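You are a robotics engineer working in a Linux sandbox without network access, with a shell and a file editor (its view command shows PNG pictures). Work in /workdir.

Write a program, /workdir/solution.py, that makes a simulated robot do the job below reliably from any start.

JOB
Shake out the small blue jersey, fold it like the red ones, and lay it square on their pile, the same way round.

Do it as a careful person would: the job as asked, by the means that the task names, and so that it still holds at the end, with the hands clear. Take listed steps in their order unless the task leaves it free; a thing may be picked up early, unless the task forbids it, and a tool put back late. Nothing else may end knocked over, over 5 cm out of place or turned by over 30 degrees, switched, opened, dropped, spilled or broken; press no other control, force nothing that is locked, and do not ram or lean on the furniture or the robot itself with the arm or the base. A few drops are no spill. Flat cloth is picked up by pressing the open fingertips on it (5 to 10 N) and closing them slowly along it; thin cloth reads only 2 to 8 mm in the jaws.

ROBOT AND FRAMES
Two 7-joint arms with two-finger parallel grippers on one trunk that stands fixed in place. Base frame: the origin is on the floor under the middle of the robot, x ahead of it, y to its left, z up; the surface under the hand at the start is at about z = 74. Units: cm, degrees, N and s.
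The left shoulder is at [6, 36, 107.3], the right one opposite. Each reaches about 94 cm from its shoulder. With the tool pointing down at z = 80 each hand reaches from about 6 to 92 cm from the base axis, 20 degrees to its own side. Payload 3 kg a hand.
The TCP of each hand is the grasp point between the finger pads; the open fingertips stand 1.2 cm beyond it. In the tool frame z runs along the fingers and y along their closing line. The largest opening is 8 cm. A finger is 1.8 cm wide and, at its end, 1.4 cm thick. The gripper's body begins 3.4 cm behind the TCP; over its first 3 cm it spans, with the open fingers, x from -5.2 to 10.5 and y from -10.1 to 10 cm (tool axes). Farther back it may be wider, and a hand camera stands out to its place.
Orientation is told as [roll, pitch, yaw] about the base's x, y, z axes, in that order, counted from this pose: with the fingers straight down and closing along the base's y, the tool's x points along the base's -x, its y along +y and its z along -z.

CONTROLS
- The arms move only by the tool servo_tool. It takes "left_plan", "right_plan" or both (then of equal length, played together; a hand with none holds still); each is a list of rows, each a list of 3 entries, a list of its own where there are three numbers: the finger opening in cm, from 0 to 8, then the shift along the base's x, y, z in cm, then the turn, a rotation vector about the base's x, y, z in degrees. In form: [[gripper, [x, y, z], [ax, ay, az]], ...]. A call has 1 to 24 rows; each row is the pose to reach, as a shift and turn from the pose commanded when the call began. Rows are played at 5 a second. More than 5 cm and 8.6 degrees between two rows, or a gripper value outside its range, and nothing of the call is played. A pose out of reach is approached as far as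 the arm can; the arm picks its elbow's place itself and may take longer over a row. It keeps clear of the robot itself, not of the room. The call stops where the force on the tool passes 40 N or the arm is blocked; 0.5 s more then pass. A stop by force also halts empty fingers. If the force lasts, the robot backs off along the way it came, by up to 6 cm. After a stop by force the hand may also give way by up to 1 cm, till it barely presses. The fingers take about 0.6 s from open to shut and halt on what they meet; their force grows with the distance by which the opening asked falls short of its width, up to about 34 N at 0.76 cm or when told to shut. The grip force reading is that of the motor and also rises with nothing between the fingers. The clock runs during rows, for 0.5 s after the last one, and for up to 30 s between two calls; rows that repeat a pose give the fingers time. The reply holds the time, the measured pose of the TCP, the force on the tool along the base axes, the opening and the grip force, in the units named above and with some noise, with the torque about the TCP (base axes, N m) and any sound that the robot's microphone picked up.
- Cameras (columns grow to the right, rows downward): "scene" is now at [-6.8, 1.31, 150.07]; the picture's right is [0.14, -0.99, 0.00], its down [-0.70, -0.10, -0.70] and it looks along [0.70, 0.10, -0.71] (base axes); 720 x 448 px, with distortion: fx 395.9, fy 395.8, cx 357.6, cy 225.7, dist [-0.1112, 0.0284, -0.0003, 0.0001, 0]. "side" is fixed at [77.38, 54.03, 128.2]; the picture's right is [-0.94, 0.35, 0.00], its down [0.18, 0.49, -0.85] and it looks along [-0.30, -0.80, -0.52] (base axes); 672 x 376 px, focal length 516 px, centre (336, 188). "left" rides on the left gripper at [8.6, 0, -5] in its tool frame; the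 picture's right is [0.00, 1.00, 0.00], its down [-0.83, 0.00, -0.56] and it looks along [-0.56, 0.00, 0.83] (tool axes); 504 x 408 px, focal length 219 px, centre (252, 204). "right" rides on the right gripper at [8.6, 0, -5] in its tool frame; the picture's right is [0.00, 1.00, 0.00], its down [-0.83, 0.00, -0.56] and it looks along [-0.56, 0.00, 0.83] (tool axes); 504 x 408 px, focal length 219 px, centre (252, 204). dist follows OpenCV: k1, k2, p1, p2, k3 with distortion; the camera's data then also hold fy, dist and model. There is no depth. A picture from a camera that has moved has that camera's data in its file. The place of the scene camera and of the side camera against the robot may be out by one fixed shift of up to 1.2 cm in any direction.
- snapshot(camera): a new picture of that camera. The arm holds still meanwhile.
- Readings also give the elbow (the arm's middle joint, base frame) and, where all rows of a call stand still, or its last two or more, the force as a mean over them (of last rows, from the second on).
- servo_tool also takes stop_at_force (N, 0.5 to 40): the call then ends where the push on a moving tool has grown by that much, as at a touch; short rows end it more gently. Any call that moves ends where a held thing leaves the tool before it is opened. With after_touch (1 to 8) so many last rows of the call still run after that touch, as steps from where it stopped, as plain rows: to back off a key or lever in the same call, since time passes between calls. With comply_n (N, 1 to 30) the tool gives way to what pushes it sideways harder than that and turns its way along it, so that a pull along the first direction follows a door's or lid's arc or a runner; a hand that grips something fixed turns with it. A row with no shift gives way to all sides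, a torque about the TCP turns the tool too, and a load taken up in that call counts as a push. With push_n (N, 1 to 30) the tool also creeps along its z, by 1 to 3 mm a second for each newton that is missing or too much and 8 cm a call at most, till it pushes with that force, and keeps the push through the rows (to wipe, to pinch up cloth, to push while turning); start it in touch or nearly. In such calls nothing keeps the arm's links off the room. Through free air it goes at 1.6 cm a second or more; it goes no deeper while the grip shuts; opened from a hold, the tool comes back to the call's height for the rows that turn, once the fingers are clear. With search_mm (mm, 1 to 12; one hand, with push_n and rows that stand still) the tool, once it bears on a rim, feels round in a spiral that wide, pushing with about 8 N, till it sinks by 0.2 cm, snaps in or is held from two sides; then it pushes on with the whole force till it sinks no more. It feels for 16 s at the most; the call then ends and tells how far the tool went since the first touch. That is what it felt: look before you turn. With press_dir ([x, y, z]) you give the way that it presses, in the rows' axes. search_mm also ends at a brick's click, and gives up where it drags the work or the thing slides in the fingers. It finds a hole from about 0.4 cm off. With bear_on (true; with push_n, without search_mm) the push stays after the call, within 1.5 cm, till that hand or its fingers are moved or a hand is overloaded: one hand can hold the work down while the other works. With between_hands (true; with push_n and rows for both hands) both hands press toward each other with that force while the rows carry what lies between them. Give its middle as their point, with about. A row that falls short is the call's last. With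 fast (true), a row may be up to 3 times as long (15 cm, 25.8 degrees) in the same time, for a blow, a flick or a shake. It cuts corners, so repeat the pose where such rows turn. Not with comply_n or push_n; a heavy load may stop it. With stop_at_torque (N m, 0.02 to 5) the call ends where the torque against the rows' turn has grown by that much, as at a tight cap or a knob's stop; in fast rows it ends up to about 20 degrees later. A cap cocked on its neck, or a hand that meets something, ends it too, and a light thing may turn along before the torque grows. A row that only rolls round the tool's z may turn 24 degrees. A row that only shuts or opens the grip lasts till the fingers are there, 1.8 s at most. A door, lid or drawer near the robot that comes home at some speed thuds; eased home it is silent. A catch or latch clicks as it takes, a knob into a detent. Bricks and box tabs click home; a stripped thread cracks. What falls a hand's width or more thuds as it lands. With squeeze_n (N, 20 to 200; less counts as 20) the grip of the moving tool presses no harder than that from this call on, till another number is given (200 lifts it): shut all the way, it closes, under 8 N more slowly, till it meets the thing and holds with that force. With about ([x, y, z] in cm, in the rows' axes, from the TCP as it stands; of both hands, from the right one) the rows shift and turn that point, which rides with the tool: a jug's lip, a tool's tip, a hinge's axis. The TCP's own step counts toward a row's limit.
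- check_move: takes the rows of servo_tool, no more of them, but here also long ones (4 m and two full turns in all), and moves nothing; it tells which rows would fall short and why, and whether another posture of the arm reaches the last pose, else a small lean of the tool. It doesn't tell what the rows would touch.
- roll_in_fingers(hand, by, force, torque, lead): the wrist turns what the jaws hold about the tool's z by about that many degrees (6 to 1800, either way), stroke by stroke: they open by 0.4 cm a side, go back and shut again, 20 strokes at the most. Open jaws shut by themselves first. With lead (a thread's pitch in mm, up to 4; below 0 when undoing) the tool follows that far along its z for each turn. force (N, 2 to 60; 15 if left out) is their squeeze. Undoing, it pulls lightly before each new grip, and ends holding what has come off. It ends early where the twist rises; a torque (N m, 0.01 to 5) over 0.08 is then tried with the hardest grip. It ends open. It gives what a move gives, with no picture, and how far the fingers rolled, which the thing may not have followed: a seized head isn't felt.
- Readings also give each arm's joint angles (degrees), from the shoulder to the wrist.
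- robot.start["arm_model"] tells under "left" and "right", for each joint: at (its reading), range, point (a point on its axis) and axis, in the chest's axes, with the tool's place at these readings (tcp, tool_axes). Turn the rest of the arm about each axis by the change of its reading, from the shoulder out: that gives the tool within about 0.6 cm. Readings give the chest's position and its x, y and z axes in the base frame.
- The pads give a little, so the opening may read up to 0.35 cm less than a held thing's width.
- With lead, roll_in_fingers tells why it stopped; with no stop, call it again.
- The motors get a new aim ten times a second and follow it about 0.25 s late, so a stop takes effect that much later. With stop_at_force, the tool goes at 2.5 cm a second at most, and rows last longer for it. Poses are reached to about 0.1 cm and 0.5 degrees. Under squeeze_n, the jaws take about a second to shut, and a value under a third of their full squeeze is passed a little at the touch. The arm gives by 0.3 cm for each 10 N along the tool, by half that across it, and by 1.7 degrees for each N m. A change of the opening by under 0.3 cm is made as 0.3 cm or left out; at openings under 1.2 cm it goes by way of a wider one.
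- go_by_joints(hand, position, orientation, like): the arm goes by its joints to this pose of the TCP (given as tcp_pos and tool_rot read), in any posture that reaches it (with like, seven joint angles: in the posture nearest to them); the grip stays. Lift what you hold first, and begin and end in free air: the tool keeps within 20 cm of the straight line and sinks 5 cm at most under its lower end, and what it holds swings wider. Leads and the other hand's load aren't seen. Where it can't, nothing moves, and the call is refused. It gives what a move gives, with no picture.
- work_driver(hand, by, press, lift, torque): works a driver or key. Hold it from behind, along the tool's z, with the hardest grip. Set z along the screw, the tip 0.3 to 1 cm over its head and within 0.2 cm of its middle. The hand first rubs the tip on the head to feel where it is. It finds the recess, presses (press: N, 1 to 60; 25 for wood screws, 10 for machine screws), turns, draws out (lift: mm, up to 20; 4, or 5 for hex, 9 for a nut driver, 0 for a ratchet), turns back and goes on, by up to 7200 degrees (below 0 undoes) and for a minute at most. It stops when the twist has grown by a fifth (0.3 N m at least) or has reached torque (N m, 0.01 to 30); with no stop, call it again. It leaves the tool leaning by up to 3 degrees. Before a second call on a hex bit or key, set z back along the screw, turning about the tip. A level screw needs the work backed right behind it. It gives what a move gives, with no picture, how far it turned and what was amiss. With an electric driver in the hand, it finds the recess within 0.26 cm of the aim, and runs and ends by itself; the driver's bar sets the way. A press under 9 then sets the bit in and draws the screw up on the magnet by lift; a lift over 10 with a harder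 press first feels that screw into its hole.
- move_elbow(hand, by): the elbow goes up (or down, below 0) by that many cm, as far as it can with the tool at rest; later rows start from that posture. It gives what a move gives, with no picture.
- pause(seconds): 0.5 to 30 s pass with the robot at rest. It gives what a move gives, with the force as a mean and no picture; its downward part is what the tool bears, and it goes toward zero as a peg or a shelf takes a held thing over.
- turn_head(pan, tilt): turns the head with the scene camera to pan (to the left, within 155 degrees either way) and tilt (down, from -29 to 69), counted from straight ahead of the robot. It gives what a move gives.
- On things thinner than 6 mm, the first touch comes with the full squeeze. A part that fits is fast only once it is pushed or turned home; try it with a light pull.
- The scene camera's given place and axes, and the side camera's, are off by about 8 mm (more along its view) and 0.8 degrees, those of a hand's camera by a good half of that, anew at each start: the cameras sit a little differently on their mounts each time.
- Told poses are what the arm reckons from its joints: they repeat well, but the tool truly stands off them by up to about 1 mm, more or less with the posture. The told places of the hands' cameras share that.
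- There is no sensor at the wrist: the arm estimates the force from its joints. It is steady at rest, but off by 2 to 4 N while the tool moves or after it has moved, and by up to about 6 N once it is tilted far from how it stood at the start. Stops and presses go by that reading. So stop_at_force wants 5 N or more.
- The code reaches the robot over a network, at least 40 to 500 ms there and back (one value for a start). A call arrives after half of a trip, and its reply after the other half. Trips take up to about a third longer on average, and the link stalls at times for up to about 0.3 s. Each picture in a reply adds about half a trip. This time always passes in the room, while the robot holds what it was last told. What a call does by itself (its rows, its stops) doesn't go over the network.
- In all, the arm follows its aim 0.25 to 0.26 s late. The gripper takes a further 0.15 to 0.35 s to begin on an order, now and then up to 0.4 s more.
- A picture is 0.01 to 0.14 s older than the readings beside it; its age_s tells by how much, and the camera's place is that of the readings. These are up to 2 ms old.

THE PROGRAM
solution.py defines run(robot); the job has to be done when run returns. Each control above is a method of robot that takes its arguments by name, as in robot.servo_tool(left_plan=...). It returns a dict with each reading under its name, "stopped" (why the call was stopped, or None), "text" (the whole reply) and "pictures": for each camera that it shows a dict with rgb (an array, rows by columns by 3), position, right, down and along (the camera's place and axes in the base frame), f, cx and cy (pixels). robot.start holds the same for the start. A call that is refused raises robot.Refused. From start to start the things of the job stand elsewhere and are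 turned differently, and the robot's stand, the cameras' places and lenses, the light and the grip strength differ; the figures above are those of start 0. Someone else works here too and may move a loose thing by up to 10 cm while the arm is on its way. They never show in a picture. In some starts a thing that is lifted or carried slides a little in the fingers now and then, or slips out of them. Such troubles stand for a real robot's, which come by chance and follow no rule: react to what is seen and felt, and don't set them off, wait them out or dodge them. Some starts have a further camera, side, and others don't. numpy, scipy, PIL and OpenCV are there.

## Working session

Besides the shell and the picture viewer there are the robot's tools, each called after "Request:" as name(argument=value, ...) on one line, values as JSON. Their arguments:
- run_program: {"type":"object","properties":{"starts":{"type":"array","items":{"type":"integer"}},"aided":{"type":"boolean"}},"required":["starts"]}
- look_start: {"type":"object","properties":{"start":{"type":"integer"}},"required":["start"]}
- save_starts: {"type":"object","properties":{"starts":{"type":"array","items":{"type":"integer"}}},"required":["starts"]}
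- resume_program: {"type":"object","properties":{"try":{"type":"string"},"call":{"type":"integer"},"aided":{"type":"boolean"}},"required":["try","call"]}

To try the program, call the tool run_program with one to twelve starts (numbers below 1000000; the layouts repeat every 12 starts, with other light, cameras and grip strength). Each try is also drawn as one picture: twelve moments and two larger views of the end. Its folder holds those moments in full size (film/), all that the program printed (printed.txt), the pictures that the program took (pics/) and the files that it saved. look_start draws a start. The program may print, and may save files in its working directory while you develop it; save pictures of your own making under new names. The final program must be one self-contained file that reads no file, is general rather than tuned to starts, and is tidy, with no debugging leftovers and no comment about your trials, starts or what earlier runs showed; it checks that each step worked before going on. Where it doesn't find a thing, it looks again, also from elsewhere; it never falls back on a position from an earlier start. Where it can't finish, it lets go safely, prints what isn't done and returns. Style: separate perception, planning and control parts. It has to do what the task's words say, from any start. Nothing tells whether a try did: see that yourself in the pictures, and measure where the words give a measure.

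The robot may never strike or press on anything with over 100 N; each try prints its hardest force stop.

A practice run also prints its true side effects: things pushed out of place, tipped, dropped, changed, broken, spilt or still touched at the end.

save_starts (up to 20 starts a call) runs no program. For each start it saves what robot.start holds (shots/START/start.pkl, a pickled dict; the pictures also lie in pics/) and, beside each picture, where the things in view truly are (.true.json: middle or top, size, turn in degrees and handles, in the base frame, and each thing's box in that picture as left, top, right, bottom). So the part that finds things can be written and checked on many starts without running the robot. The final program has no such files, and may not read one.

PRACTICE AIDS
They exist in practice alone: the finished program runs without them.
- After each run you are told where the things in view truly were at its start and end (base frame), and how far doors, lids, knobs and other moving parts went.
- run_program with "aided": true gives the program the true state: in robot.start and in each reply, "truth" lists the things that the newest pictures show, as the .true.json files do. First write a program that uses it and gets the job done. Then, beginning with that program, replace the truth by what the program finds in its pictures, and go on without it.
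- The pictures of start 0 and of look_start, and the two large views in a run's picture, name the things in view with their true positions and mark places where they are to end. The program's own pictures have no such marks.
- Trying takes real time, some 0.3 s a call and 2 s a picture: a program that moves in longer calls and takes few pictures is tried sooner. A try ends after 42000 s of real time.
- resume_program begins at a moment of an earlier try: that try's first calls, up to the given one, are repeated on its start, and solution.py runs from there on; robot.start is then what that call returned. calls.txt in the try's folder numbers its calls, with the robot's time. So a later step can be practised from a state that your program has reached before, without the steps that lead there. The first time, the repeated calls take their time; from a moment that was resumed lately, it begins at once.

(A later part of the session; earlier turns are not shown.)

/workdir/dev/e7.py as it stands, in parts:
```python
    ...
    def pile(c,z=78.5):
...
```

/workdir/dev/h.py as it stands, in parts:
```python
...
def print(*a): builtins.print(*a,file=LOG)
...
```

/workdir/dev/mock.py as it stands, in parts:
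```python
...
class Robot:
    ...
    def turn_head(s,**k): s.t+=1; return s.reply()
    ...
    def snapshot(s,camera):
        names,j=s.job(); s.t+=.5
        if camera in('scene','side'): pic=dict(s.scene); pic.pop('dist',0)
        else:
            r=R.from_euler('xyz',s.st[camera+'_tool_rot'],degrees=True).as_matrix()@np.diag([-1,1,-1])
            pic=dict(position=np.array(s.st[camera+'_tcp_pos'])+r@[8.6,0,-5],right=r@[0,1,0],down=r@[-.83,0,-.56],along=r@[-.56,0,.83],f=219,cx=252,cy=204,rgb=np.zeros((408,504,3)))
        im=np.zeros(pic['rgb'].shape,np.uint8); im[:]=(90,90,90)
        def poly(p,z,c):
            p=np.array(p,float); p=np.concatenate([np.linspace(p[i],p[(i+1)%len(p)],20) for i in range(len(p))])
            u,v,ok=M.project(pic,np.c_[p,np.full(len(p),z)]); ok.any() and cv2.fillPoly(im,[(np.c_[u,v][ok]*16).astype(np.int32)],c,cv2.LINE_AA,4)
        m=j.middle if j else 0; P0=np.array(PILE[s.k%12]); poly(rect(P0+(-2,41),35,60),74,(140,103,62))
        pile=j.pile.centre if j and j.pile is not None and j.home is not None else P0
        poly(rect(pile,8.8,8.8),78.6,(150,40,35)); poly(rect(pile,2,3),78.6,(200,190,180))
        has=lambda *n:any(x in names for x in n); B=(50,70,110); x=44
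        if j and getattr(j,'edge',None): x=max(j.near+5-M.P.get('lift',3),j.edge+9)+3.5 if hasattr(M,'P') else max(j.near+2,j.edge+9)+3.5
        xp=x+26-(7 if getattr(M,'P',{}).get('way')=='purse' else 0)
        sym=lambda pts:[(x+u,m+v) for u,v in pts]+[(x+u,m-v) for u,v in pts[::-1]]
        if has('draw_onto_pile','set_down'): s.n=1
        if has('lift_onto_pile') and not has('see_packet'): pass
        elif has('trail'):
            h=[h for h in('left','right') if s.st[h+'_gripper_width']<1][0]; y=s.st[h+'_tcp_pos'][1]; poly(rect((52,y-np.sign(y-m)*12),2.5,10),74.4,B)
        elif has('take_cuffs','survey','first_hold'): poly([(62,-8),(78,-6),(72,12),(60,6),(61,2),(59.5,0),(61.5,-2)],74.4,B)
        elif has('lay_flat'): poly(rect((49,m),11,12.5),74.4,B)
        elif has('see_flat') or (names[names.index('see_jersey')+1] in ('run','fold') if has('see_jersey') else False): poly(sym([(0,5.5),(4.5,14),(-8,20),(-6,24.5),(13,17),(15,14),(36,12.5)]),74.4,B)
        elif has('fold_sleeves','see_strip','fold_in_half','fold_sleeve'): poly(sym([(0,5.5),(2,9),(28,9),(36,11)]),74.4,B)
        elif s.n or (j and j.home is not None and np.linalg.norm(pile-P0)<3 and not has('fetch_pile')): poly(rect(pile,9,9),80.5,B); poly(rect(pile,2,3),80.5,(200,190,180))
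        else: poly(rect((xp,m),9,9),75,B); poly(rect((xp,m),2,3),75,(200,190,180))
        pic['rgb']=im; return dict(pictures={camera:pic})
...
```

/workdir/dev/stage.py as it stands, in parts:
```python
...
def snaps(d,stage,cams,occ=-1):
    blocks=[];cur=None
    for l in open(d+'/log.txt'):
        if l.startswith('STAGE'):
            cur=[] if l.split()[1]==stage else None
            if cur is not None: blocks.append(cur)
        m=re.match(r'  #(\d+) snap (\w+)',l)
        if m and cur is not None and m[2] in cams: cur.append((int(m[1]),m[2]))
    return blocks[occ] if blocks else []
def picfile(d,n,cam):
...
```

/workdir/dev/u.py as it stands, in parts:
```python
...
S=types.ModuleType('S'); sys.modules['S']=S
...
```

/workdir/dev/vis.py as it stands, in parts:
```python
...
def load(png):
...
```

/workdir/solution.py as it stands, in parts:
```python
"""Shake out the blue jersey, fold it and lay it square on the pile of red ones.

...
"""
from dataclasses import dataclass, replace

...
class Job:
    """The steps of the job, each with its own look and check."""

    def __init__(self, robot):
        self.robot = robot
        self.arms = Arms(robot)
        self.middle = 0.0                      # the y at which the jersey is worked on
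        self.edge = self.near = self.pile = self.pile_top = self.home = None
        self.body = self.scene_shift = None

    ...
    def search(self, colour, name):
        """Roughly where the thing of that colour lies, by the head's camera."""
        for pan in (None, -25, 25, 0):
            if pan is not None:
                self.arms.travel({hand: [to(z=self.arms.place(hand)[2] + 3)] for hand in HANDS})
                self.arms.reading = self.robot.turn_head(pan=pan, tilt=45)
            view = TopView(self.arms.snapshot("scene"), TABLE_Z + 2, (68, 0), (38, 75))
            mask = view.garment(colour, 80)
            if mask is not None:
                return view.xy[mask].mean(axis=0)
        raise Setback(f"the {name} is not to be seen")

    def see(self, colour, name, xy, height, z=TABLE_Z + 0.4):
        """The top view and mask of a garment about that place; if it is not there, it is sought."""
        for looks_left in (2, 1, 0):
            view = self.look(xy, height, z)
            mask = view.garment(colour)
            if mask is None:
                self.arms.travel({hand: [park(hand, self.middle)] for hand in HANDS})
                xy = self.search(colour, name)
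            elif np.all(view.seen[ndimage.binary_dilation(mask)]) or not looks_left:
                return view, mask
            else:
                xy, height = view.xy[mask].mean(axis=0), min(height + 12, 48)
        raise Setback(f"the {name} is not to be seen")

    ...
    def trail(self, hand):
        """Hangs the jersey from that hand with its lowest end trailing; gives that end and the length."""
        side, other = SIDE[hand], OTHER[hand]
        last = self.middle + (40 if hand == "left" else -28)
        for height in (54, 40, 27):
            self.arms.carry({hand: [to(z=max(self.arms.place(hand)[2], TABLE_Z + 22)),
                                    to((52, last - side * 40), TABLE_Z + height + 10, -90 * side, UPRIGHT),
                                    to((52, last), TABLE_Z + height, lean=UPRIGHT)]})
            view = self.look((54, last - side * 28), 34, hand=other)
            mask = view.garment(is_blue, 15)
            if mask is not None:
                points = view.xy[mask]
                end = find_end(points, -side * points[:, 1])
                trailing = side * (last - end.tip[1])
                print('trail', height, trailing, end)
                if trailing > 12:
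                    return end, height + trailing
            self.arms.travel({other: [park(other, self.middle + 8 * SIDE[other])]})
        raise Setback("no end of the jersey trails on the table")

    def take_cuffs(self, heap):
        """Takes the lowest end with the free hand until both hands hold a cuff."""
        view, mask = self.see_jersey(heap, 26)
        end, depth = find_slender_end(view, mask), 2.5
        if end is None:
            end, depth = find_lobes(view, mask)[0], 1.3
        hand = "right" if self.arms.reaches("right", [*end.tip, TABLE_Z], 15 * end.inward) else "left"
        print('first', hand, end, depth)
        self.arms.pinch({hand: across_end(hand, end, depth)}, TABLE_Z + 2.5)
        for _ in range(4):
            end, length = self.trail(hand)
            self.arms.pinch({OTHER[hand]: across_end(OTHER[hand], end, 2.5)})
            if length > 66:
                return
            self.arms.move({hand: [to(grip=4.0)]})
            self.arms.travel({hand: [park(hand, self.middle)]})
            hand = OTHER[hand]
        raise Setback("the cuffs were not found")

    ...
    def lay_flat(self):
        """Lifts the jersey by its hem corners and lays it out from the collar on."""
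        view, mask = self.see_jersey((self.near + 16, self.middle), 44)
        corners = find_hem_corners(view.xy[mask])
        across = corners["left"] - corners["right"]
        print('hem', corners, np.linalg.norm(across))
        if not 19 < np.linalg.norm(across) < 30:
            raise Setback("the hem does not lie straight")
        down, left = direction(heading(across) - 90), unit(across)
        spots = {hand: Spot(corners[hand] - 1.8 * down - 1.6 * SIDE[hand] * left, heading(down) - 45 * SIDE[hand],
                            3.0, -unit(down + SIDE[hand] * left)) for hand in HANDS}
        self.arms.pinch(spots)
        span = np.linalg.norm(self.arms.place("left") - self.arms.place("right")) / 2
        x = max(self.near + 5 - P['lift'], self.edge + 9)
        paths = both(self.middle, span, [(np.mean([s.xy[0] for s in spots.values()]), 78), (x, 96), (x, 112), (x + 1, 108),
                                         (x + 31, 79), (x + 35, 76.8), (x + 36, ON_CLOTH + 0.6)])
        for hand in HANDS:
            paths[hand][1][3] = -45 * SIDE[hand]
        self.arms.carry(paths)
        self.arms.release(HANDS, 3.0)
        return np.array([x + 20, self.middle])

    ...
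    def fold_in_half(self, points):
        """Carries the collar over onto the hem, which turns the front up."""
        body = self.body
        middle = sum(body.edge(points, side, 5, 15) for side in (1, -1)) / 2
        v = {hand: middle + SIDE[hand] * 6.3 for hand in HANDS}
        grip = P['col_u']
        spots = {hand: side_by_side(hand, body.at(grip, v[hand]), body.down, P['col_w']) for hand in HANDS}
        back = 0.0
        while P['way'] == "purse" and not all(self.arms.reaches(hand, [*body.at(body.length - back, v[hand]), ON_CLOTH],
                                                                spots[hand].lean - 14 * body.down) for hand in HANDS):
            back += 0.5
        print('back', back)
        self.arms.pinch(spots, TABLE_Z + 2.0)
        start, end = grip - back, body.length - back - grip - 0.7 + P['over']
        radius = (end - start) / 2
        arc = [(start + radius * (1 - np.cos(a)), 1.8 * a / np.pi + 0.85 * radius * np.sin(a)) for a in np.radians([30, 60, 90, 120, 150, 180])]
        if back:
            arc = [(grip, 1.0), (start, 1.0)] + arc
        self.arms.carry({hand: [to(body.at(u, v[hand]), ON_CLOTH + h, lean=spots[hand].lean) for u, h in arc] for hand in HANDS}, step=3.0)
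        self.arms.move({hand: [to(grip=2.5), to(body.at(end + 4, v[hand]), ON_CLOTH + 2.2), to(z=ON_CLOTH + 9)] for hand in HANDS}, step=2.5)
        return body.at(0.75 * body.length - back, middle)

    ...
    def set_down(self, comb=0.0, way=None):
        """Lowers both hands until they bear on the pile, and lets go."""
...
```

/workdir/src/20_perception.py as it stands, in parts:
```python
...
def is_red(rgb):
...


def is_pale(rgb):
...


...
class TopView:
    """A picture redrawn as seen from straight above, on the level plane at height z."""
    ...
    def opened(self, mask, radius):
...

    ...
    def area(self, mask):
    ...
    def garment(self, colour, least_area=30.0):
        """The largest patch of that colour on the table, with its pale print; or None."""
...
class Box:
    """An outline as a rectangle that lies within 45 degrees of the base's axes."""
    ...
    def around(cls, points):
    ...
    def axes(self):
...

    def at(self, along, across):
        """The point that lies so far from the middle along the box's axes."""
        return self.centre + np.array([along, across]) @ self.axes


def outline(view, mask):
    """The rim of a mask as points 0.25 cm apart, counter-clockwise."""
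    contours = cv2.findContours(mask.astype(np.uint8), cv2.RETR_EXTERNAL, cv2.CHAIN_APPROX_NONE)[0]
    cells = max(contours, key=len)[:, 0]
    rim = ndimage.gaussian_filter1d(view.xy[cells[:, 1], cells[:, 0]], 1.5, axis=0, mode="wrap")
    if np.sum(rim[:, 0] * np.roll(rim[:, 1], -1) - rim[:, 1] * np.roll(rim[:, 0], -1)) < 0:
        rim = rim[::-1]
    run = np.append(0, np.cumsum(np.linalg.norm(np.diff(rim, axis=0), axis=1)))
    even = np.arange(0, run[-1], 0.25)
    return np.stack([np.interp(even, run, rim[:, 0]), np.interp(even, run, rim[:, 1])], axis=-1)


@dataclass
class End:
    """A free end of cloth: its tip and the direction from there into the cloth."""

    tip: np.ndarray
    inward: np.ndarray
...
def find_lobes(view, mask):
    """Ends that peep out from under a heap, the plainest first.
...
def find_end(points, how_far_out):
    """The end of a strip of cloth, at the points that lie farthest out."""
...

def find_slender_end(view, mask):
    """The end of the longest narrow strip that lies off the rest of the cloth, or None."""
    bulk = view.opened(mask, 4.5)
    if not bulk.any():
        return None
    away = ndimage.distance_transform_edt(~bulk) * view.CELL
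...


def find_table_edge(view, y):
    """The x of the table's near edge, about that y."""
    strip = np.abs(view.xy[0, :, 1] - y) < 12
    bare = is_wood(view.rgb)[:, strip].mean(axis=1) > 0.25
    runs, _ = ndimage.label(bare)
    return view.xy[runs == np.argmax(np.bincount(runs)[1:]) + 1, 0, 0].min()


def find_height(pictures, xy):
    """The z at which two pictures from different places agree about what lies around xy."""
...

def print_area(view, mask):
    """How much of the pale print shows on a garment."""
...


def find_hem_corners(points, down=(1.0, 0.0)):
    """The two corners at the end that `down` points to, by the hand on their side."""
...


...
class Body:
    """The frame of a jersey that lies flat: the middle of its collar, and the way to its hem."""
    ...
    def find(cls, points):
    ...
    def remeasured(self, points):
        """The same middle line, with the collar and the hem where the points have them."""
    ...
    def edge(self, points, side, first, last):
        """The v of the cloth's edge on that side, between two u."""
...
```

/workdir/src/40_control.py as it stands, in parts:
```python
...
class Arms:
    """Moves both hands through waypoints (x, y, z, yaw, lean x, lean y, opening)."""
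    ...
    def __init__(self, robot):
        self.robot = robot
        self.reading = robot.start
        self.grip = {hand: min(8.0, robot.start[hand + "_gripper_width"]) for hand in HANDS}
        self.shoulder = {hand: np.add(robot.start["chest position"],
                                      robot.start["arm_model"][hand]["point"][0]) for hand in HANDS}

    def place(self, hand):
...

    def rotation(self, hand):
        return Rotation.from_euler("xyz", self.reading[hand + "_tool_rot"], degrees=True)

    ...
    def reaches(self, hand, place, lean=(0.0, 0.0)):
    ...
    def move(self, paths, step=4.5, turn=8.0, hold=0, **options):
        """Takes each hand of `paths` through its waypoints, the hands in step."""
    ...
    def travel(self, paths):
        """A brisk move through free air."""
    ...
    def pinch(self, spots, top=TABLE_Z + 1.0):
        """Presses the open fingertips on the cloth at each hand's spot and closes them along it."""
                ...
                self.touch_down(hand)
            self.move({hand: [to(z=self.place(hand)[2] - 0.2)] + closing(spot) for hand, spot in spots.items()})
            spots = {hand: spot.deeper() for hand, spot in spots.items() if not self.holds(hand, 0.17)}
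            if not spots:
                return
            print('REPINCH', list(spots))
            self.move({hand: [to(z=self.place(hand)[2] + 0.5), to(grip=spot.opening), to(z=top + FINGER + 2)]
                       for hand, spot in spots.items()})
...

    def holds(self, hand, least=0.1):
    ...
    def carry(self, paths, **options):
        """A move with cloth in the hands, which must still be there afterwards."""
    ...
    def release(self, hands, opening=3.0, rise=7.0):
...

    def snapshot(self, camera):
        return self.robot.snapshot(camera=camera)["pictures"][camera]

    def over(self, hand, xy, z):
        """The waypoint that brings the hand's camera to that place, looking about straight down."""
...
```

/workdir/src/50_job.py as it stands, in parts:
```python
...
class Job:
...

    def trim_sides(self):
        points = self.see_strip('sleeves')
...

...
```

View /workdir/view/a.png

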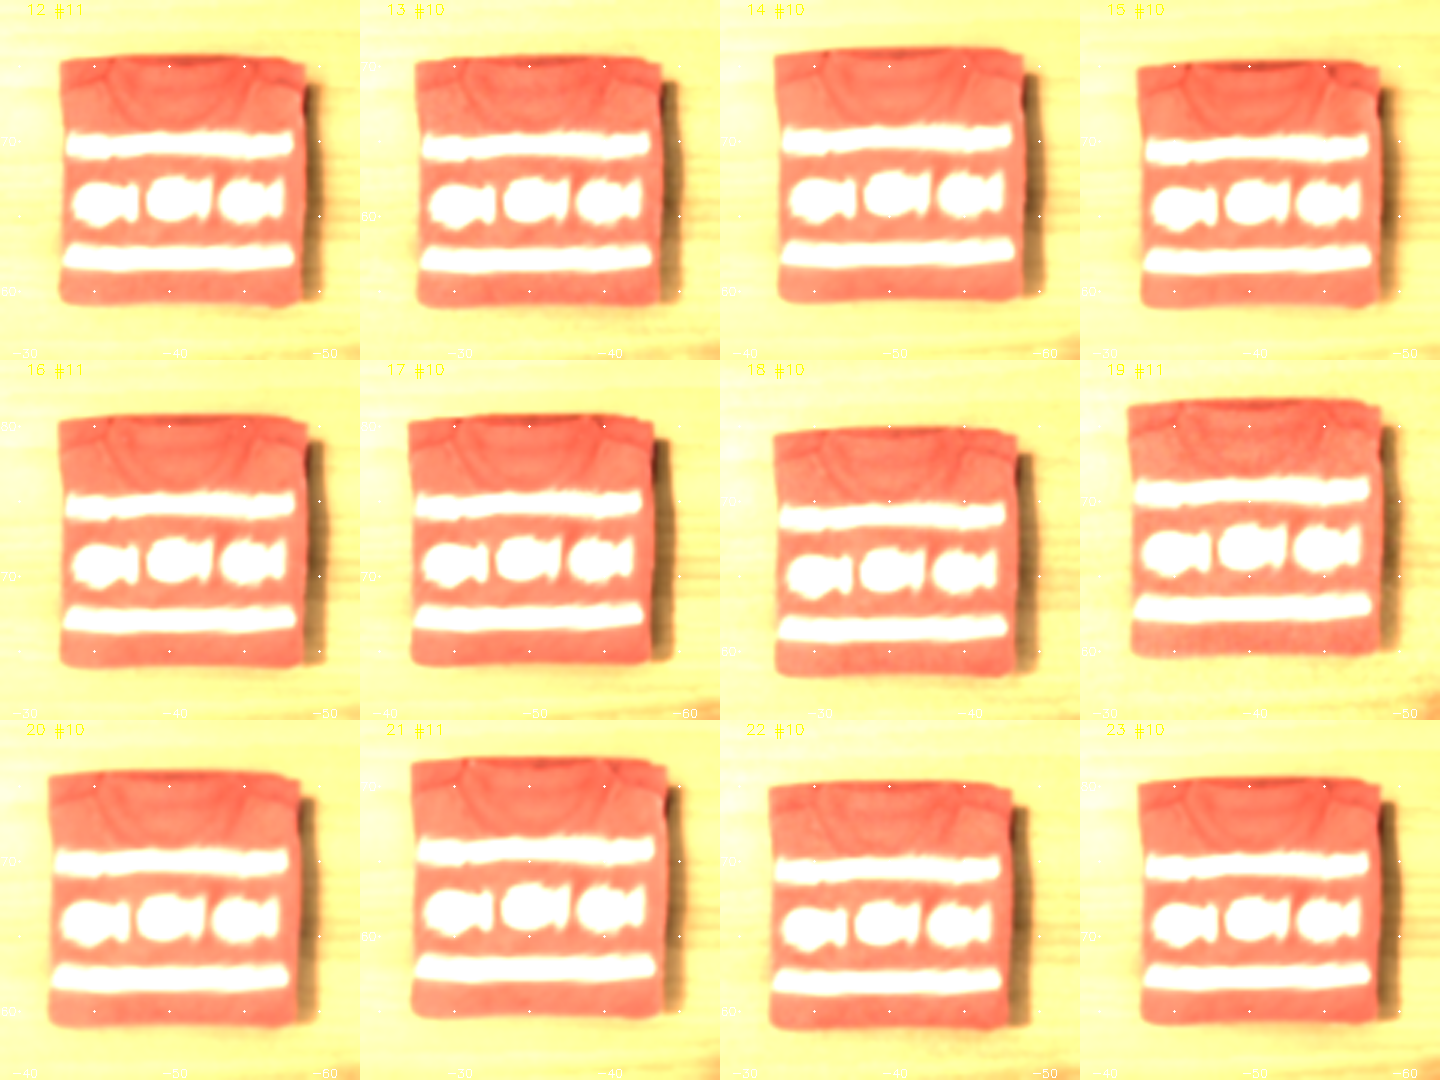

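```bash
cd /workdir; cat > /tmp/s.py <<'E'
exec(open('/workdir/dev/stage.py').read())
def jut(b,points):
    local=(points-b.centre)@b.axes.T; out=[]
    for axis in (0,1):
        lanes=np.round(local[:,1-axis])
        for side in (1,-1):
            e=[np.max(side*local[lanes==l,axis]) for l in np.unique(lanes)]
            out.append(np.max(e)-np.median(e))
    return np.array(out)
def nums(l): return [[float(x) for x in m.split(',')] for m in re.findall(r'array\(\[(.*?)\]',l)]
for k in range(12,24):
    d=f'/workdir/keep/014/{k}'; L=open(d+'/log.txt').read().split('\n')
    top_=float([l for l in L if l.startswith('survey')][0].split()[-4])
    st=[l for l in L if l.startswith('strip')][-1]; a=nums(st)
    s=snaps(d,'trim_sides',('right',)); v=S.TopView(load(picfile(d,*s[-1])),74.6,(63,3)); m=v.garment(S.is_blue); pts=v.xy[m]
    fl=nums([l for l in L if l.startswith('flat')][-1])
    s0=snaps(d,'see_flat',('right',)); v0=S.TopView(load(picfile(d,*s0[0])),74.4,(63,3)); p0=v0.xy[v0.garment(S.is_blue)]; b0=S.Body.find(p0); body=b0.remeasured(pts)
    def tips(body,pts):
        u,w=body.local(pts); r=[]
        for sd in (1,-1):
            near=(sd*w>2)&(sd*w<8); f=near&(u<u[near].min()+0.5); r.append((u[f].mean(),w[f].mean()))
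        return np.array(r).ravel()
    print(k,'tips flat',tips(b0,p0),'strip',tips(body,pts),'mid',round(sum(body.edge(pts,s,5,15) for s in(1,-1))/2,1))
    for stage,z in (('fold_in_half',75.6),('result',top_+2)):
        s=snaps(d,stage,('right',))
        if not s: continue
        v=S.TopView(load(picfile(d,*s[-1])),z,(60,-5)); m=v.garment(S.is_blue)
        if m is None: continue
        b=S.Box.around(v.xy[m]); pr=v.opened(S.is_pale(v.rgb)&m,0.3)
        print('    ',stage,b.size,'fill %.2f'%(v.area(m)/b.size.prod()),'jut',jut(b,v.xy[m]),'print',(v.xy[pr].mean(0)-b.centre)@b.axes.T if pr.any() else None)
    s=snaps(d,'survey',('right',)); v=S.TopView(load(picfile(d,*s[2])),top_-1.4,(67,-40)); m=v.garment(S.is_red); b=S.Box.around(v.xy[m]); pr=v.opened(S.is_pale(v.rgb)&m,0.3)
    print('     pile',b.size,'fill %.2f'%(v.area(m)/b.size.prod()),jut(b,v.xy[m]),(v.xy[pr].mean(0)-b.centre)@b.axes.T,v.area(pr))
E
python3 /tmp/s.py
```

```text
12 tips flat [-0.   5.3 -1.  -2.5] strip [ 0.2  4.8 -1.  -2.7] mid 0.3
     fold_in_half [16.6 20. ] fill 0.89 jut [0.9 0.2 0.8 1.6] print [0.1 2.1]
     result [14.6 17.5] fill 0.89 jut [0.6 0.2 0.6 1.6] print [0.2 1.8]
     pile [17.6 17.6] fill 0.97 [0.2 0.2 0.2 0.2] [-1.6  0.3] 60.84000000000001
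13 tips flat [-0.2  4.7  0.  -3.6] strip [-0.2  4.7  0.  -3.8] mid 0.1
     pile [17.9 17.7] fill 0.97 [0.2 0.1 0.3 0.1] [-1.6  0.3] 62.48000000000001
14 tips flat [-0.4  3.5 -0.1 -5. ] strip [-0.1  3.9 -0.2 -4.7] mid 0.2
     fold_in_half [18.  22.4] fill 0.89 jut [1.3 0.  0.5 1.7] print [-0.7  0.5]
     result [18.4 21.1] fill 0.90 jut [1.2 0.1 0.7 0.5] print [-0.7 -0.2]
     pile [18.  17.8] fill 0.97 [0.1 0.3 0.3 0.2] [-1.6  0.2] 63.000000000000014
15 tips flat [-0.   3.8 -0.2 -4.8] strip [ 0.1  4.2 -0.3 -4.4] mid -0.1
     fold_in_half [16.6 19.6] fill 0.91 jut [0.8 0.  0.5 1. ] print [-1.2 -0.2]
     result [16.4 20. ] fill 0.94 jut [0.6 0.6 0.2 0.4] print [-1.2 -0.1]
     pile [18.  17.7] fill 0.97 [0.1 0.1 0.2 0.2] [-1.6  0.2] 62.24000000000001
16 tips flat [-0.1  4.3 -0.2 -4.5] strip [-0.2  4.4 -0.1 -4.6] mid -0.3
     fold_in_half [17.6 19.8] fill 0.93 jut [0.8 0.2 0.4 0.6] print [0.  0.2]
     result [17.5 19.9] fill 0.93 jut [0.8 0.2 0.5 0.7] print [0.2 0.1]
     pile [17.7 17.6] fill 0.96 [0.2 0.2 0.1 0.1] [-1.6  0.3] 59.20000000000001
17 tips flat [-0.6  2.8 -0.3 -5.8] strip [-0.3  3.3 -0.2 -5.4] mid 1.0
     fold_in_half [16.2 22.2] fill 0.90 jut [1.1 0.4 1.1 1.7] print [-1.2 -1.9]
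     result [16.6 22.2] fill 0.88 jut [1.6 0.2 1.4 1.4] print [-0.2 -1.3]
     pile [18.  17.6] fill 0.97 [0.  0.4 0.2 0.2] [-1.6  0.2] 64.00000000000001
18 tips flat [-0.2  5.1 -0.7 -3.5] strip [-0.4  5.7 -0.2 -3.3] mid 0.2
     fold_in_half [16.3 19.4] fill 0.88 jut [0.4 0.1 0.7 1.7] print None
     result [16.1 20.4] fill 0.86 jut [1.  0.1 1.3 1.7] print None
     pile [17.8 17.4] fill 0.97 [0.2 0.2 0.2 0.2] [-1.6  0.3] 60.04000000000001
19 tips flat [-0.5  3.5  0.3 -4. ] strip [-0.8  3.2  0.3 -4.4] mid -0.0
     fold_in_half [16.  19.6] fill 0.91 jut [1.  0.6 0.4 0.6] print [-0.3 -0.2]
     result [16.3 20.1] fill 0.93 jut [0.5 0.2 0.3 0.8] print [ 0.5 -0.2]
     pile [17.9 17.8] fill 0.97 [0.2 0.2 0.1 0.1] [-1.6  0.3] 63.16000000000001
20 tips flat [-0.2  4.6 -0.3 -3.1] strip [-0.3  4.6  0.  -3.3] mid 0.8
     fold_in_half [17.8 18. ] fill 0.93 jut [0.9 0.2 0.3 0.5] print [-0.7  0.5]
     result [17.8 18.2] fill 0.93 jut [0.6 0.2 0.2 0.8] print [-0.2  0.3]
     pile [17.8 17.6] fill 0.96 [0.  0.2 0.2 0. ] [-1.6  0.3] 61.88000000000001
21 tips flat [-0.2  3.7 -0.  -4.7] strip [-0.5  3.9  0.1 -4.8] mid 0.1
     fold_in_half [17.5 19.6] fill 0.92 jut [0.7 0.1 0.2 1.5] print [-0.8  0.1]
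     result [16.5 20.9] fill 0.84 jut [0.9 0.5 0.4 2. ] print [-0.6  0.8]
     pile [17.8 17.6] fill 0.97 [0.  0.2 0.2 0. ] [-1.6  0.3] 60.52000000000001
22 tips flat [-0.7  3.3  0.1 -3.9] strip [-0.5  3.7  0.1 -4. ] mid -0.5
     fold_in_half [15.7 19.7] fill 0.94 jut [0.4 0.2 0.6 0.1] print None
     result [16.9 20.1] fill 0.94 jut [0.4 0.2 0.3 0.3] print None
     pile [17.8 17.6] fill 0.96 [0.  0.2 0.2 0. ] [-1.6  0.3] 63.280000000000015
23 tips flat [-0.2  3.7  0.1 -4.6] strip [-0.3  3.9  0.1 -5.1] mid 0.1
     fold_in_half [15.2 18.7] fill 0.92 jut [1.3 0.1 0.5 0.5] print [ 0.3 -1.4]
     result [17.6 19.3] fill 0.95 jut [0.5 0.1 0.2 0.3] print [ 0.4 -0.9]
     pile [18.  17.6] fill 0.96 [0.  0.2 0.2 0.2] [-1.6  0.2] 62.20000000000001
```

```bash
cd /workdir; cat > src/10_head.py <<'E'
"""Shake out the blue jersey, fold it and lay it square on the pile of red ones.

The hands take the jersey by its cuffs, shake it and lay it on its front.  They fold in the sides
and the sleeves, and carry the collar over onto the hem.  Only one hand reaches the pile where it
stands, so the pile is slid up to the folded jersey, takes it on, and is slid back to its place.

Units are cm, degrees and N, in the robot's base frame.  Places on the jersey are told as
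(u, v): u runs from the collar to the hem, v to the left of its middle line.
"""
from dataclasses import dataclass, replace

import cv2
import numpy as np
from scipy import ndimage
from scipy.spatial.transform import Rotation

TABLE_Z = 74.0
HANDS = ("left", "right")
SIDE = {"left": 1, "right": -1}
OTHER = {"left": "right", "right": "left"}


class Setback(Exception):
    """A step did not work out."""


class FaceUp(Setback):
    """The jersey lies flat, but on its back."""


def require(condition, trouble):
    if not condition:
        raise Setback(trouble)


def unit(vector):
    return np.asarray(vector, float) / max(np.linalg.norm(vector), 1e-9)


def heading(vector):
    return float(np.degrees(np.arctan2(vector[1], vector[0])))


def direction(angle):
    return np.array([np.cos(np.radians(angle)), np.sin(np.radians(angle))])


def wrap(angle, period=360.0, around=0.0):
    """The angle, shifted by whole periods to lie nearest to `around`."""
    return (angle - around + period / 2) % period - period / 2 + around

E
python3 - <<'E'
import re
p='/workdir/src/20_perception.py'; s=open(p).read()
s=s.replace('''    def at(self, along, across):
        """The point that lies so far from the middle along the box's axes."""
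        return self.centre + np.array([along, across]) @ self.axes
''','''    def at(self, along, across):
        """The point that lies so far from the middle along the box's axes."""
        return self.centre + np.array([along, across]) @ self.axes

    def local(self, points):
        return (points - self.centre) @ self.axes.T

    def overhang(self, points):
        """How far the points reach beyond each of the four sides; below 0 where they fall short."""
        low, high = np.percentile(self.local(points), [0.2, 99.8], axis=0)
        return np.append(-low, high) - np.tile(self.size / 2, 2)

    def jut(self, points):
        """How far anything sticks out beyond the main line of the side that it is on."""
        local, juts = self.local(points), []
        for axis in (0, 1):
            lanes = np.round(local[:, 1 - axis])
            for side in (1, -1):
                rim = [np.max(side * local[lanes == lane, axis]) for lane in np.unique(lanes)]
                juts.append(np.max(rim) - np.median(rim))
        return max(juts)
''')
a=s.index('def find_slender_end'); b=s.index('def find_table_edge')
s=s[:a]+'''def find_slender_end(view, mask, side=0):
    """The end of the longest narrow strip that lies off the rest of the cloth, or None.

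    With `side`, only strips on the left (1) or on the right (-1) count.
    """
    bulk = view.opened(mask, 4.5)
    if not bulk.any():
        return None
    points = view.xy[mask]
    away = ndimage.distance_transform_edt(~bulk)[mask] * view.CELL
    away[side * (points[:, 1] - points[:, 1].mean()) < 0] = 0
    return find_end(points, away) if away.max() > 7 else None


'''+s[b:]
s=s.replace('''    runs, _ = ndimage.label(bare)
''','''    require(bare.any(), "the table is not to be seen")
    runs, _ = ndimage.label(bare)
''')
a=s.index('def print_area'); b=s.index('def find_hem_corners')
s=s[:a]+'''def find_print(view, mask):
    """The points of the pale print that shows on a garment; only its front has one."""
    return view.xy[view.opened(is_pale(view.rgb) & mask, 0.3)]


def shows_front(view, mask):
    return len(find_print(view, mask)) * view.CELL ** 2 > 30


def find_collar_side(view, mask):
    """The way from a folded garment's middle to its collar, where the print leaves most room."""
    return unit(view.xy[mask].mean(axis=0) - find_print(view, mask).mean(axis=0))


'''+s[b:]
a=s.index('def find_hem_corners')
s=s[:a]+'''def find_hem_corners(points):
    """The two corners at the far end, by the hand on their side."""
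    points = points[points[:, 0] > np.percentile(points[:, 0], 99) - 8]
    corners = {}
    for hand in HANDS:
        out = points @ unit((1, SIDE[hand]))
        corners[hand] = points[out > out.max() - 0.3].mean(axis=0)
    return corners


@dataclass
class Body:
    """The frame of a jersey that lies flat: the middle of its collar, and the way to its hem."""

    collar: np.ndarray
    down: np.ndarray
    length: float

    @classmethod
    def find(cls, points):
        """The frame of a jersey whose hem lies away from the robot."""
        corners = find_hem_corners(points)
        hem = cls((corners["left"] + corners["right"]) / 2,
                  direction(heading(corners["left"] - corners["right"]) - 90), 0.0)
        middles = [hem.at(u, hem.middle(points, u, u + 1)) for u in np.arange(-14.0, -1.0)]
        waist = np.mean(middles, axis=0)
        rough = cls(waist, unit(hem.down + unit(middles[-1] - middles[0])), 0.0)
        collar = np.mean(list(rough.collar_tips(points).values()), axis=0)
        return cls(collar, unit(waist - collar), 0.0).remeasured(points)

    @property
    def left(self):
        return np.array([-self.down[1], self.down[0]])

    def at(self, u, v):
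        return self.collar + u * self.down + v * self.left

    def local(self, points):
        return (points - self.collar) @ self.down, (points - self.collar) @ self.left

    def collar_tips(self, points):
        """The two points of the neckline, by the hand on their side."""
        u, v = self.local(points)
        tips = {}
        for hand in HANDS:
            lane = np.abs(v - 5 * SIDE[hand]) < 3
            require(lane.any(), "the collar is not to be seen")
            tips[hand] = points[lane & (u < u[lane].min() + 0.5)].mean(axis=0)
        return tips

    def remeasured(self, points):
        """The same middle line, with the collar and the hem where the points have them."""
        first = np.mean([self.local(tip)[0] for tip in self.collar_tips(points).values()])
        u, v = self.local(points)
        return Body(self.at(first, 0), self.down, np.percentile(u[np.abs(v) < 7], 99.6) - first)

    def edge(self, points, side, first, last):
        """How far the cloth's edge on that side lies from the middle line, between two u."""
        u, v = self.local(points)
        return float(np.median([np.max(side * v[np.abs(u - at) < 0.5], initial=0)
                                for at in np.arange(first, last)]))

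    def middle(self, points, first, last):
        """The v halfway between the cloth's two edges, between two u."""
        return (self.edge(points, 1, first, last) - self.edge(points, -1, first, last)) / 2

    def widest(self, points, side, first):
        """The u, from `first` on, where the edge on that side lies farthest out, and how far."""
        places = np.arange(first, self.length - 2.0)
        edges = [self.edge(points, side, u - 1, u + 2) for u in places]
        return places[np.argmax(edges)], max(edges)

    def find_cuff(self, points, side):
        """The end of the sleeve that lies off the body on that side."""
        points = points[side * self.local(points)[1] > 0]
        u, v = self.local(points)
        sleeve = (side * v > 16.5) | ((side * v > 8) & (u < 0))
        require(sleeve.sum() * TopView.CELL ** 2 > 8, "a sleeve is hidden")
        return find_end(points, np.where(sleeve, np.hypot(u - 9, v - side * 12), 0))


def find_fold_flaw(view, mask, pile, shortest):
    """What is amiss with a folded jersey, compared with those on the pile; or None."""
    points = view.xy[mask]
    packet = Box.around(points)
    longer, wider = packet.size - pile.size
    if not (shortest < longer < 2.5 and -1.5 < wider < 2.5):
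        return "the jersey is not folded to the size of the red ones"
    if view.area(mask) < 0.87 * packet.size.prod() or abs(packet.yaw - pile.yaw) > 12:
        return "the jersey is not folded square"
    if packet.jut(points) > 1.5:
        return "a part of the jersey sticks out"
    if not shows_front(view, mask):
        return "the jersey's front is not on top"
    return None


def find_stack_flaw(view, mask, pile, pile_z):
    """What is amiss with the way that the folded jersey lies on the pile; or None."""
    if np.abs(pile.overhang(view.xy[mask])).max() > 2.2:
        return "the jersey does not lie square on the pile"
    below = TopView(view.picture, pile_z, pile.centre, (20, 20))
    red = below.xy[below.opened(is_red(below.rgb), 0.4)]
    if len(red) and pile.overhang(red).max() > 2.2:
        return "the red jerseys have slid apart"
    return None

'''
open(p,'w').write(s)
E
cat > src/30_planning.py <<'E'

# ============================================================================ planning

FINGER = 1.2                                   # the fingertips stand so far beyond the TCP
ON_CLOTH = TABLE_Z + FINGER + 0.3              # TCP height with the fingertips on flat cloth
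MIDDLE_YAW = {"left": -50.0, "right": 50.0}    # each wrist turns about 150 degrees either way
UPRIGHT = (0.0, 0.0)
CUFF_SPAN = 33.0                               # each cuff from the middle, with the sleeves taut
RUN_UP = 11.0                                  # room between the pile and the folded jersey
P = dict(lay=0.6, pull_u=24.0, reach=10.0, slack=0.3, tuck=6.7, fold=8.3, over=0.7, collar=(4.8, 2.2, 3.2, 13), rise=8.0, narrow=1.4)


def to(xy=None, z=None, yaw=None, lean=None, grip=None):
    """A waypoint; what is left out stays as it was.  `lean` tips the fingers toward (x, y)."""
    x, y = (None, None) if xy is None else xy
    lean_x, lean_y = (None, None) if lean is None else lean
    return np.array([x, y, z, yaw, lean_x, lean_y, grip], float)


def tool_rotation(yaw, lean):
    """The tool's turn from the pose with the fingers straight down."""
    return (Rotation.from_rotvec([lean[1], -lean[0], 0], degrees=True)
            * Rotation.from_euler("z", yaw, degrees=True))


def wrist_yaw(hand, yaw):
    """That yaw within the wrist's range, else the one that closes along the same line."""
    yaw = wrap(yaw, around=MIDDLE_YAW[hand])
    return yaw if abs(yaw - MIDDLE_YAW[hand]) < 150 else wrap(yaw, 180.0, MIDDLE_YAW[hand])


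@dataclass
class Spot:
    """Where and how a hand pinches."""

    xy: np.ndarray
    yaw: float
    opening: float
    inward: np.ndarray                         # the way from the cloth's edge into the cloth
    lean: tuple = UPRIGHT
    drift: float = 0.0                         # how far the hand goes inward as the fingers close

    def deeper(self):
        return replace(self, xy=self.xy + 0.7 * self.inward, opening=self.opening + 0.7)

    def closing(self):
        """The waypoints that shut the fingers."""
        if not self.drift:
            return [to(grip=0.0)]
        return [to(self.xy + share * self.drift * self.inward, grip=(1 - share) * self.opening)
                for share in (0.35, 0.7, 1.0, 1.0)]


def across_end(hand, end, depth):
    """A pinch that gathers an end of cloth from both its sides."""
    return Spot(end.at(depth), wrist_yaw(hand, heading(end.inward)), 3.5, end.inward)


def beside(hand, ahead, lean=10.0):
    """The yaw and lean of a hand that closes along `ahead`, its wrist clear of the other's."""
    yaw = heading(ahead) - 90 * SIDE[hand]
    return yaw, lean * direction(yaw)


def park(hand, middle):
    y = middle + (36.0 if hand == "left" else -30.0)
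    return to((52.0, y), 106.0, -90.0 * SIDE[hand], UPRIGHT)


def abreast(middle, half_span, points):
    """The same path of (x, z) for both hands, left and right of a middle line."""
    return {hand: [to((x, middle + SIDE[hand] * half_span), z, lean=UPRIGHT) for x, z in points]
            for hand in HANDS}


def plan_trail(hand, z, y, height):
    """Lifts the jersey and draws it aside to y, so that its lowest end trails on the table."""
    return [to(z=max(z, TABLE_Z + 22)),
            to((52, y - 40 * SIDE[hand]), TABLE_Z + height + 10, -90 * SIDE[hand], UPRIGHT),
            to((52, y), TABLE_Z + height, lean=UPRIGHT)]


def plan_shake(middle, near):
    """Paths that stretch the jersey between its cuffs, shake it and draw it onto the table."""
    high, low = TABLE_Z + 46, TABLE_Z + 34
    stretch = {hand: [to((58, middle + SIDE[hand] * CUFF_SPAN), high, -90 * SIDE[hand], UPRIGHT)]
               for hand in HANDS}
    shake = [(58, low), (58, low), (58, high), (58, high)] * 3
    down = [(near + 34, low), (near + 32, low - 4), (near + 6, TABLE_Z + 6), (near, TABLE_Z + 3.5)]
    return stretch, abreast(middle, CUFF_SPAN, shake), abreast(middle, CUFF_SPAN, down)


def hem_spots(corners):
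    """Pinches that close along the diagonals of the hem's corners."""
    left = unit(corners["left"] - corners["right"])
    down = direction(heading(left) - 90)
    return {hand: Spot(corners[hand] - 1.8 * down - 1.6 * SIDE[hand] * left,
                       heading(down) - 45 * SIDE[hand], 3.0, -unit(down + SIDE[hand] * left))
            for hand in HANDS}


def plan_lay(held, middle, x):
    """Lifts the hem till the jersey hangs over x, and lays it out from the collar on."""
    half_span = np.linalg.norm(held["left"] - held["right"]) / 2
    course = [(x, TABLE_Z + 22), (x, TABLE_Z + 38), (x + 1, TABLE_Z + 34), (x + 31, TABLE_Z + 5),
              (x + 35, ON_CLOTH + max(1.3, P['lay'])), (x + 36, ON_CLOTH + P['lay'])]
    paths = abreast(middle, half_span, [(np.mean([held[hand][0] for hand in HANDS]), TABLE_Z + 4)] + course)
    for hand in HANDS:
        paths[hand][1][3] = -45 * SIDE[hand]
    return paths


def plan_tuck(hand, body, u, edge, fold):
    """The pinch, the carry and the way out that fold a side in from `edge` to `fold`, at that u."""
    side = SIDE[hand]
    start, end = edge - 1.5, 2 * fold + 2.2 - edge

    def at(v, height):
        return to(body.at(u, side * v), ON_CLOTH + height)

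    return (Spot(body.at(u, side * start), heading(body.down) - side * 180, 3.0, -side * body.left),
            [at(start - 2, 3.0), at(end + 1, 2.5), at(end, 0.9)],
            [to(grip=2.5), at(end - 1.5, 1.5), to(z=ON_CLOTH + 8)])


class SleevePlan:
    """The paths of a hand that folds the sleeve on its side; `reach` is its way past the middle."""

    SHOULDER = np.array([4.5, 3.5])            # (u, v) of the shoulder's tip once it is folded in
    FARTHEST = 17.0

    def __init__(self, hand, body):
        self.side, self.body = SIDE[hand], body
        self.PULL_U = P['pull_u']

    def at(self, u, v, height, yaw=None):
        yaw = None if yaw is None else heading(self.body.down) + self.side * yaw
        return to(self.body.at(u, self.side * v), ON_CLOTH + height, yaw, UPRIGHT)

    def spread(self):
        return [to(z=ON_CLOTH + 4), self.at(7, 29.5, 6.5, -85), self.at(20.5, 29.5, 7, -125)]

    def over(self, reach):
        return [self.at(20.5, 22, 14, -145), self.at(20.5, 10, 17, -165),
                self.at(self.PULL_U, -reach, 5, -205)]

    def tighten(self, reach):
        return [self.at(self.PULL_U, -reach, 4)]

    def down(self, reach):
        """Swings the cuff round the shoulder, so that the sleeve lies along the back."""
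        sleeve = np.array([self.PULL_U, -reach]) - self.SHOULDER
        length = np.linalg.norm(sleeve) + P['slack']
        way = direction(-np.degrees(np.arcsin(7.8 / length)))
        return [self.at(*(self.SHOULDER + length * unit(unit(sleeve) + way)), 4),
                self.at(*(self.SHOULDER + length * way), 1.6, -200)]


def collar_spots(body, tips):
    """Pinches just behind the two points of the neckline."""
    middle = np.mean([body.local(tip)[1] for tip in tips.values()])
    half, depth, opening, lean = P['collar']
    spots = {}
    for hand in HANDS:
        yaw, lean_ = beside(hand, body.down, lean)
        xy = body.at(body.local(tips[hand])[0] + depth, middle + half * SIDE[hand])
        spots[hand] = Spot(xy, yaw, opening, body.down, lean_)
    return spots


def plan_half_fold(body, spot, held, tip):
    """The arc that takes the collar's tip from where it is held onto the hem, and the way out."""
    start, v = body.local(held)
    end = body.length - (start - body.local(tip)[0]) - 0.7 + P['over']
    radius = (end - start) / 2
    arc = [to(body.at(start + radius * (1 - np.cos(angle)), v),
              ON_CLOTH + 1.8 * angle / np.pi + 0.85 * radius * np.sin(angle), lean=spot.lean)
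           for angle in np.radians(np.arange(30, 181, 30))]
    return arc, [to(grip=2.5), to(body.at(end + 4, v), ON_CLOTH + 2.2), to(z=ON_CLOTH + 9)]


def fold_spots(packet):
    """Pinches round a folded jersey's fold, the outer finger standing lower than the inner one."""
    ahead, spots = packet.axes[0], {}
    for hand in HANDS:
        yaw, lean = beside(hand, ahead)
        xy = packet.at(0.6 - packet.size[0] / 2, 6.3 * SIDE[hand])
        spots[hand] = Spot(xy, yaw, 4.5, ahead, lean + 12 * ahead, drift=1.5)
    return spots


def plan_draw(hand, held, packet, pile, pile_top):
    """Draws a folded jersey onto the pile, fold first, so high that only its open end rubs."""
    along, across = packet.local(held)
    end = pile.at(along + 0.6, across)
    way, top = unit(end - held), pile_top + FINGER
    yaw, lean = beside(hand, pile.axes[0])
    return [to(held + way, ON_CLOTH + 4), to(held + RUN_UP * way, top + P['rise'], lean=lean),
            to(end - 0.45 * (P['rise'] - 3) * way, top + P['rise'], yaw), to(end, top + 3.5)]


def rescue_spot(points, pile):
    """Where the left hand can pick up a jersey that lies on the pile or beside it."""
    away = np.linalg.norm(points - pile.centre, axis=1)
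    if away.max() > 24:
        return across_end("left", find_end(points, away), 2.5)
    return Spot(points[away < away.min() + 6].mean(axis=0), -90.0, 5.0, pile.axes[0])


def plan_push(hand, pile, way, shift, laden, reaches, twist=0.0):
    """Paths (through the air, down beside the pile, along, away) that push the pile by `shift`.

    Both open fingers bear on the side that faces away from `way`, and steer it through an S-bend
    where the shift is partly sideways.  With a garment on the pile the hand leans back, so that
    only its fingertips meet the lowest jersey.  Except on the pile's far side, the hand's camera
    is kept over the pile.
    """
    z = TABLE_Z + (1.9 if laden else 2.8)
    yaw = wrist_yaw(hand, heading(way) + twist + (0 if way[0] < -0.7 else 180))
    behind = np.abs(pile.axes @ way) @ pile.size / 2 + (1.1 if laden else 0.7)
    ahead = shift @ way
    aside = shift - ahead * way

    def at(share, gap=0.0, rise=0.0):
        course = unit(ahead * way + aside * np.pi / 2 * np.sin(np.pi * share))
        centre = pile.centre + share * ahead * way + aside * (1 - np.cos(np.pi * share)) / 2
        xy = centre - (behind + gap) * course
        tip = 25.0 if laden else 0.0
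        while tip > 15 and not reaches(hand, [*xy, z + rise], tip * course):
            tip -= 1
        return to(xy, z + rise, yaw + wrap(heading(course) - heading(way)), tip * course, 8.0)

    return ([at(0, -6.0, 17), at(0, -3.0, 13)],
            [at(0, 2.0, 9), at(0, 2.0)],
            [at(share) for share in np.linspace(0, 1, int(ahead / 1.6) + 2)],
            [at(1, 2.5, 0.5), at(1, 2.5, 13)])

E
python3 - <<'E'
p='/workdir/src/40_control.py'; s=open(p).read()
s=s.replace("+ closing(spot) for","+ spot.closing() for")
s=s.replace("if not self.holds(hand, 0.17)}","if not self.holds(hand, 0.15)}")
s=s.replace("            print('REPINCH', list(spots))\n","")
s=s.replace('''    def rotation(self, hand):''','''    def places(self):
        """Where each hand is over the table."""
        return {hand: self.place(hand)[:2] for hand in HANDS}

    def rotation(self, hand):''')
s=s.replace('''    def snapshot(self, camera):''','''    def set_down(self, z):
        """Lowers both hands until what they hold bears on something at about z, and lets go."""
        self.move({hand: [to(z=z + FINGER)] for hand in HANDS}, step=0.35, stop_at_force=5)
        self.move({hand: [to(z=self.place(hand)[2] + 0.7), to(grip=4.0), to(z=self.place(hand)[2] + 8)]
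                   for hand in HANDS})

    def let_go(self):
        """Lowers whatever the hands hold, opens them and raises them clear of the table."""
        lowest = TABLE_Z + 14
        high = [hand for hand in HANDS if self.holds(hand) and self.place(hand)[2] > lowest]
        if high:
            self.move({hand: [to(z=lowest)] for hand in high}, step=0.5, stop_at_force=10)
        self.move({hand: [to(grip=4.0), to(z=max(self.place(hand)[2], TABLE_Z + 22))] for hand in HANDS})

    def snapshot(self, camera):''')
open(p,'w').write(s)
E
cat > src/50_job.py <<'E'

# ============================================================================ the job

class Job:
    """The steps of the job, each with its own look and check."""

    ATTEMPTS = 8
    REFOLD_UNTIL = 600.0                       # s; later on, a fold with a flaw is kept and told
    RETRY_UNTIL = 800.0                        # s; later on, no new attempt is begun

    def __init__(self, robot):
        self.robot = robot
        self.arms = Arms(robot)
        self.middle = 0.0                      # the y at which the jersey is worked on
        self.near = None                       # the nearest x at which it is laid down
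        self.pile = self.pile_top = self.home = self.collar_side = None
        self.pile_is_away = False
        self.body = self.scene_shift = None
        self.flaws = []

    def do(self):
        """Does the job, beginning anew after a setback; gives what is left amiss."""
        self.survey()
        face_up = False
        for attempts_left in reversed(range(self.ATTEMPTS)):
            self.flaws = []
            try:
                self.take_cuffs(face_up)
                self.shake_out()
                self.stack(self.fold(self.lay_flat()))
                break
            except (Setback, self.robot.Refused) as trouble:
                print(f"Setback: {trouble}.")
                face_up = isinstance(trouble, FaceUp)
                self.clear_up()
                if not attempts_left or self.arms.reading["time"] > self.RETRY_UNTIL:
                    raise
        self.return_pile(laden=True)
        self.park()
        if self.collar_side @ self.home.axes[0] < 0.7:
            self.flaws.append("the jersey does not lie the same way round as the red ones")
        return self.flaws

    def judge(self, flaw):
        """A flaw is a reason to fold anew, while there is time for that."""
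        if flaw:
            require(self.arms.reading["time"] > self.REFOLD_UNTIL, flaw)
            self.flaws.append(flaw)

    def clear_up(self):
        """Frees the hands, and puts the pile back in its place without the jersey."""
        self.arms.let_go()
        self.park()
        if self.pile_is_away:
            self.put_aside()
            self.see_pile()
            self.return_pile(laden=False)
            self.park()

    # ---- looking

    def park(self):
        self.arms.travel({hand: [park(hand, self.middle)] for hand in HANDS})

    def make_way(self, hand, y=-np.inf):
        """Parks the other hand; the left one farther out if the right one is to work at y."""
        middle = max(self.middle, y - 9) if hand == "right" else self.middle
        self.arms.travel({OTHER[hand]: [park(OTHER[hand], middle)]})

    def look(self, xy, height, z=TABLE_Z + 0.4, hand=None):
        """A top view from a hand's camera, so high above a place on the table."""
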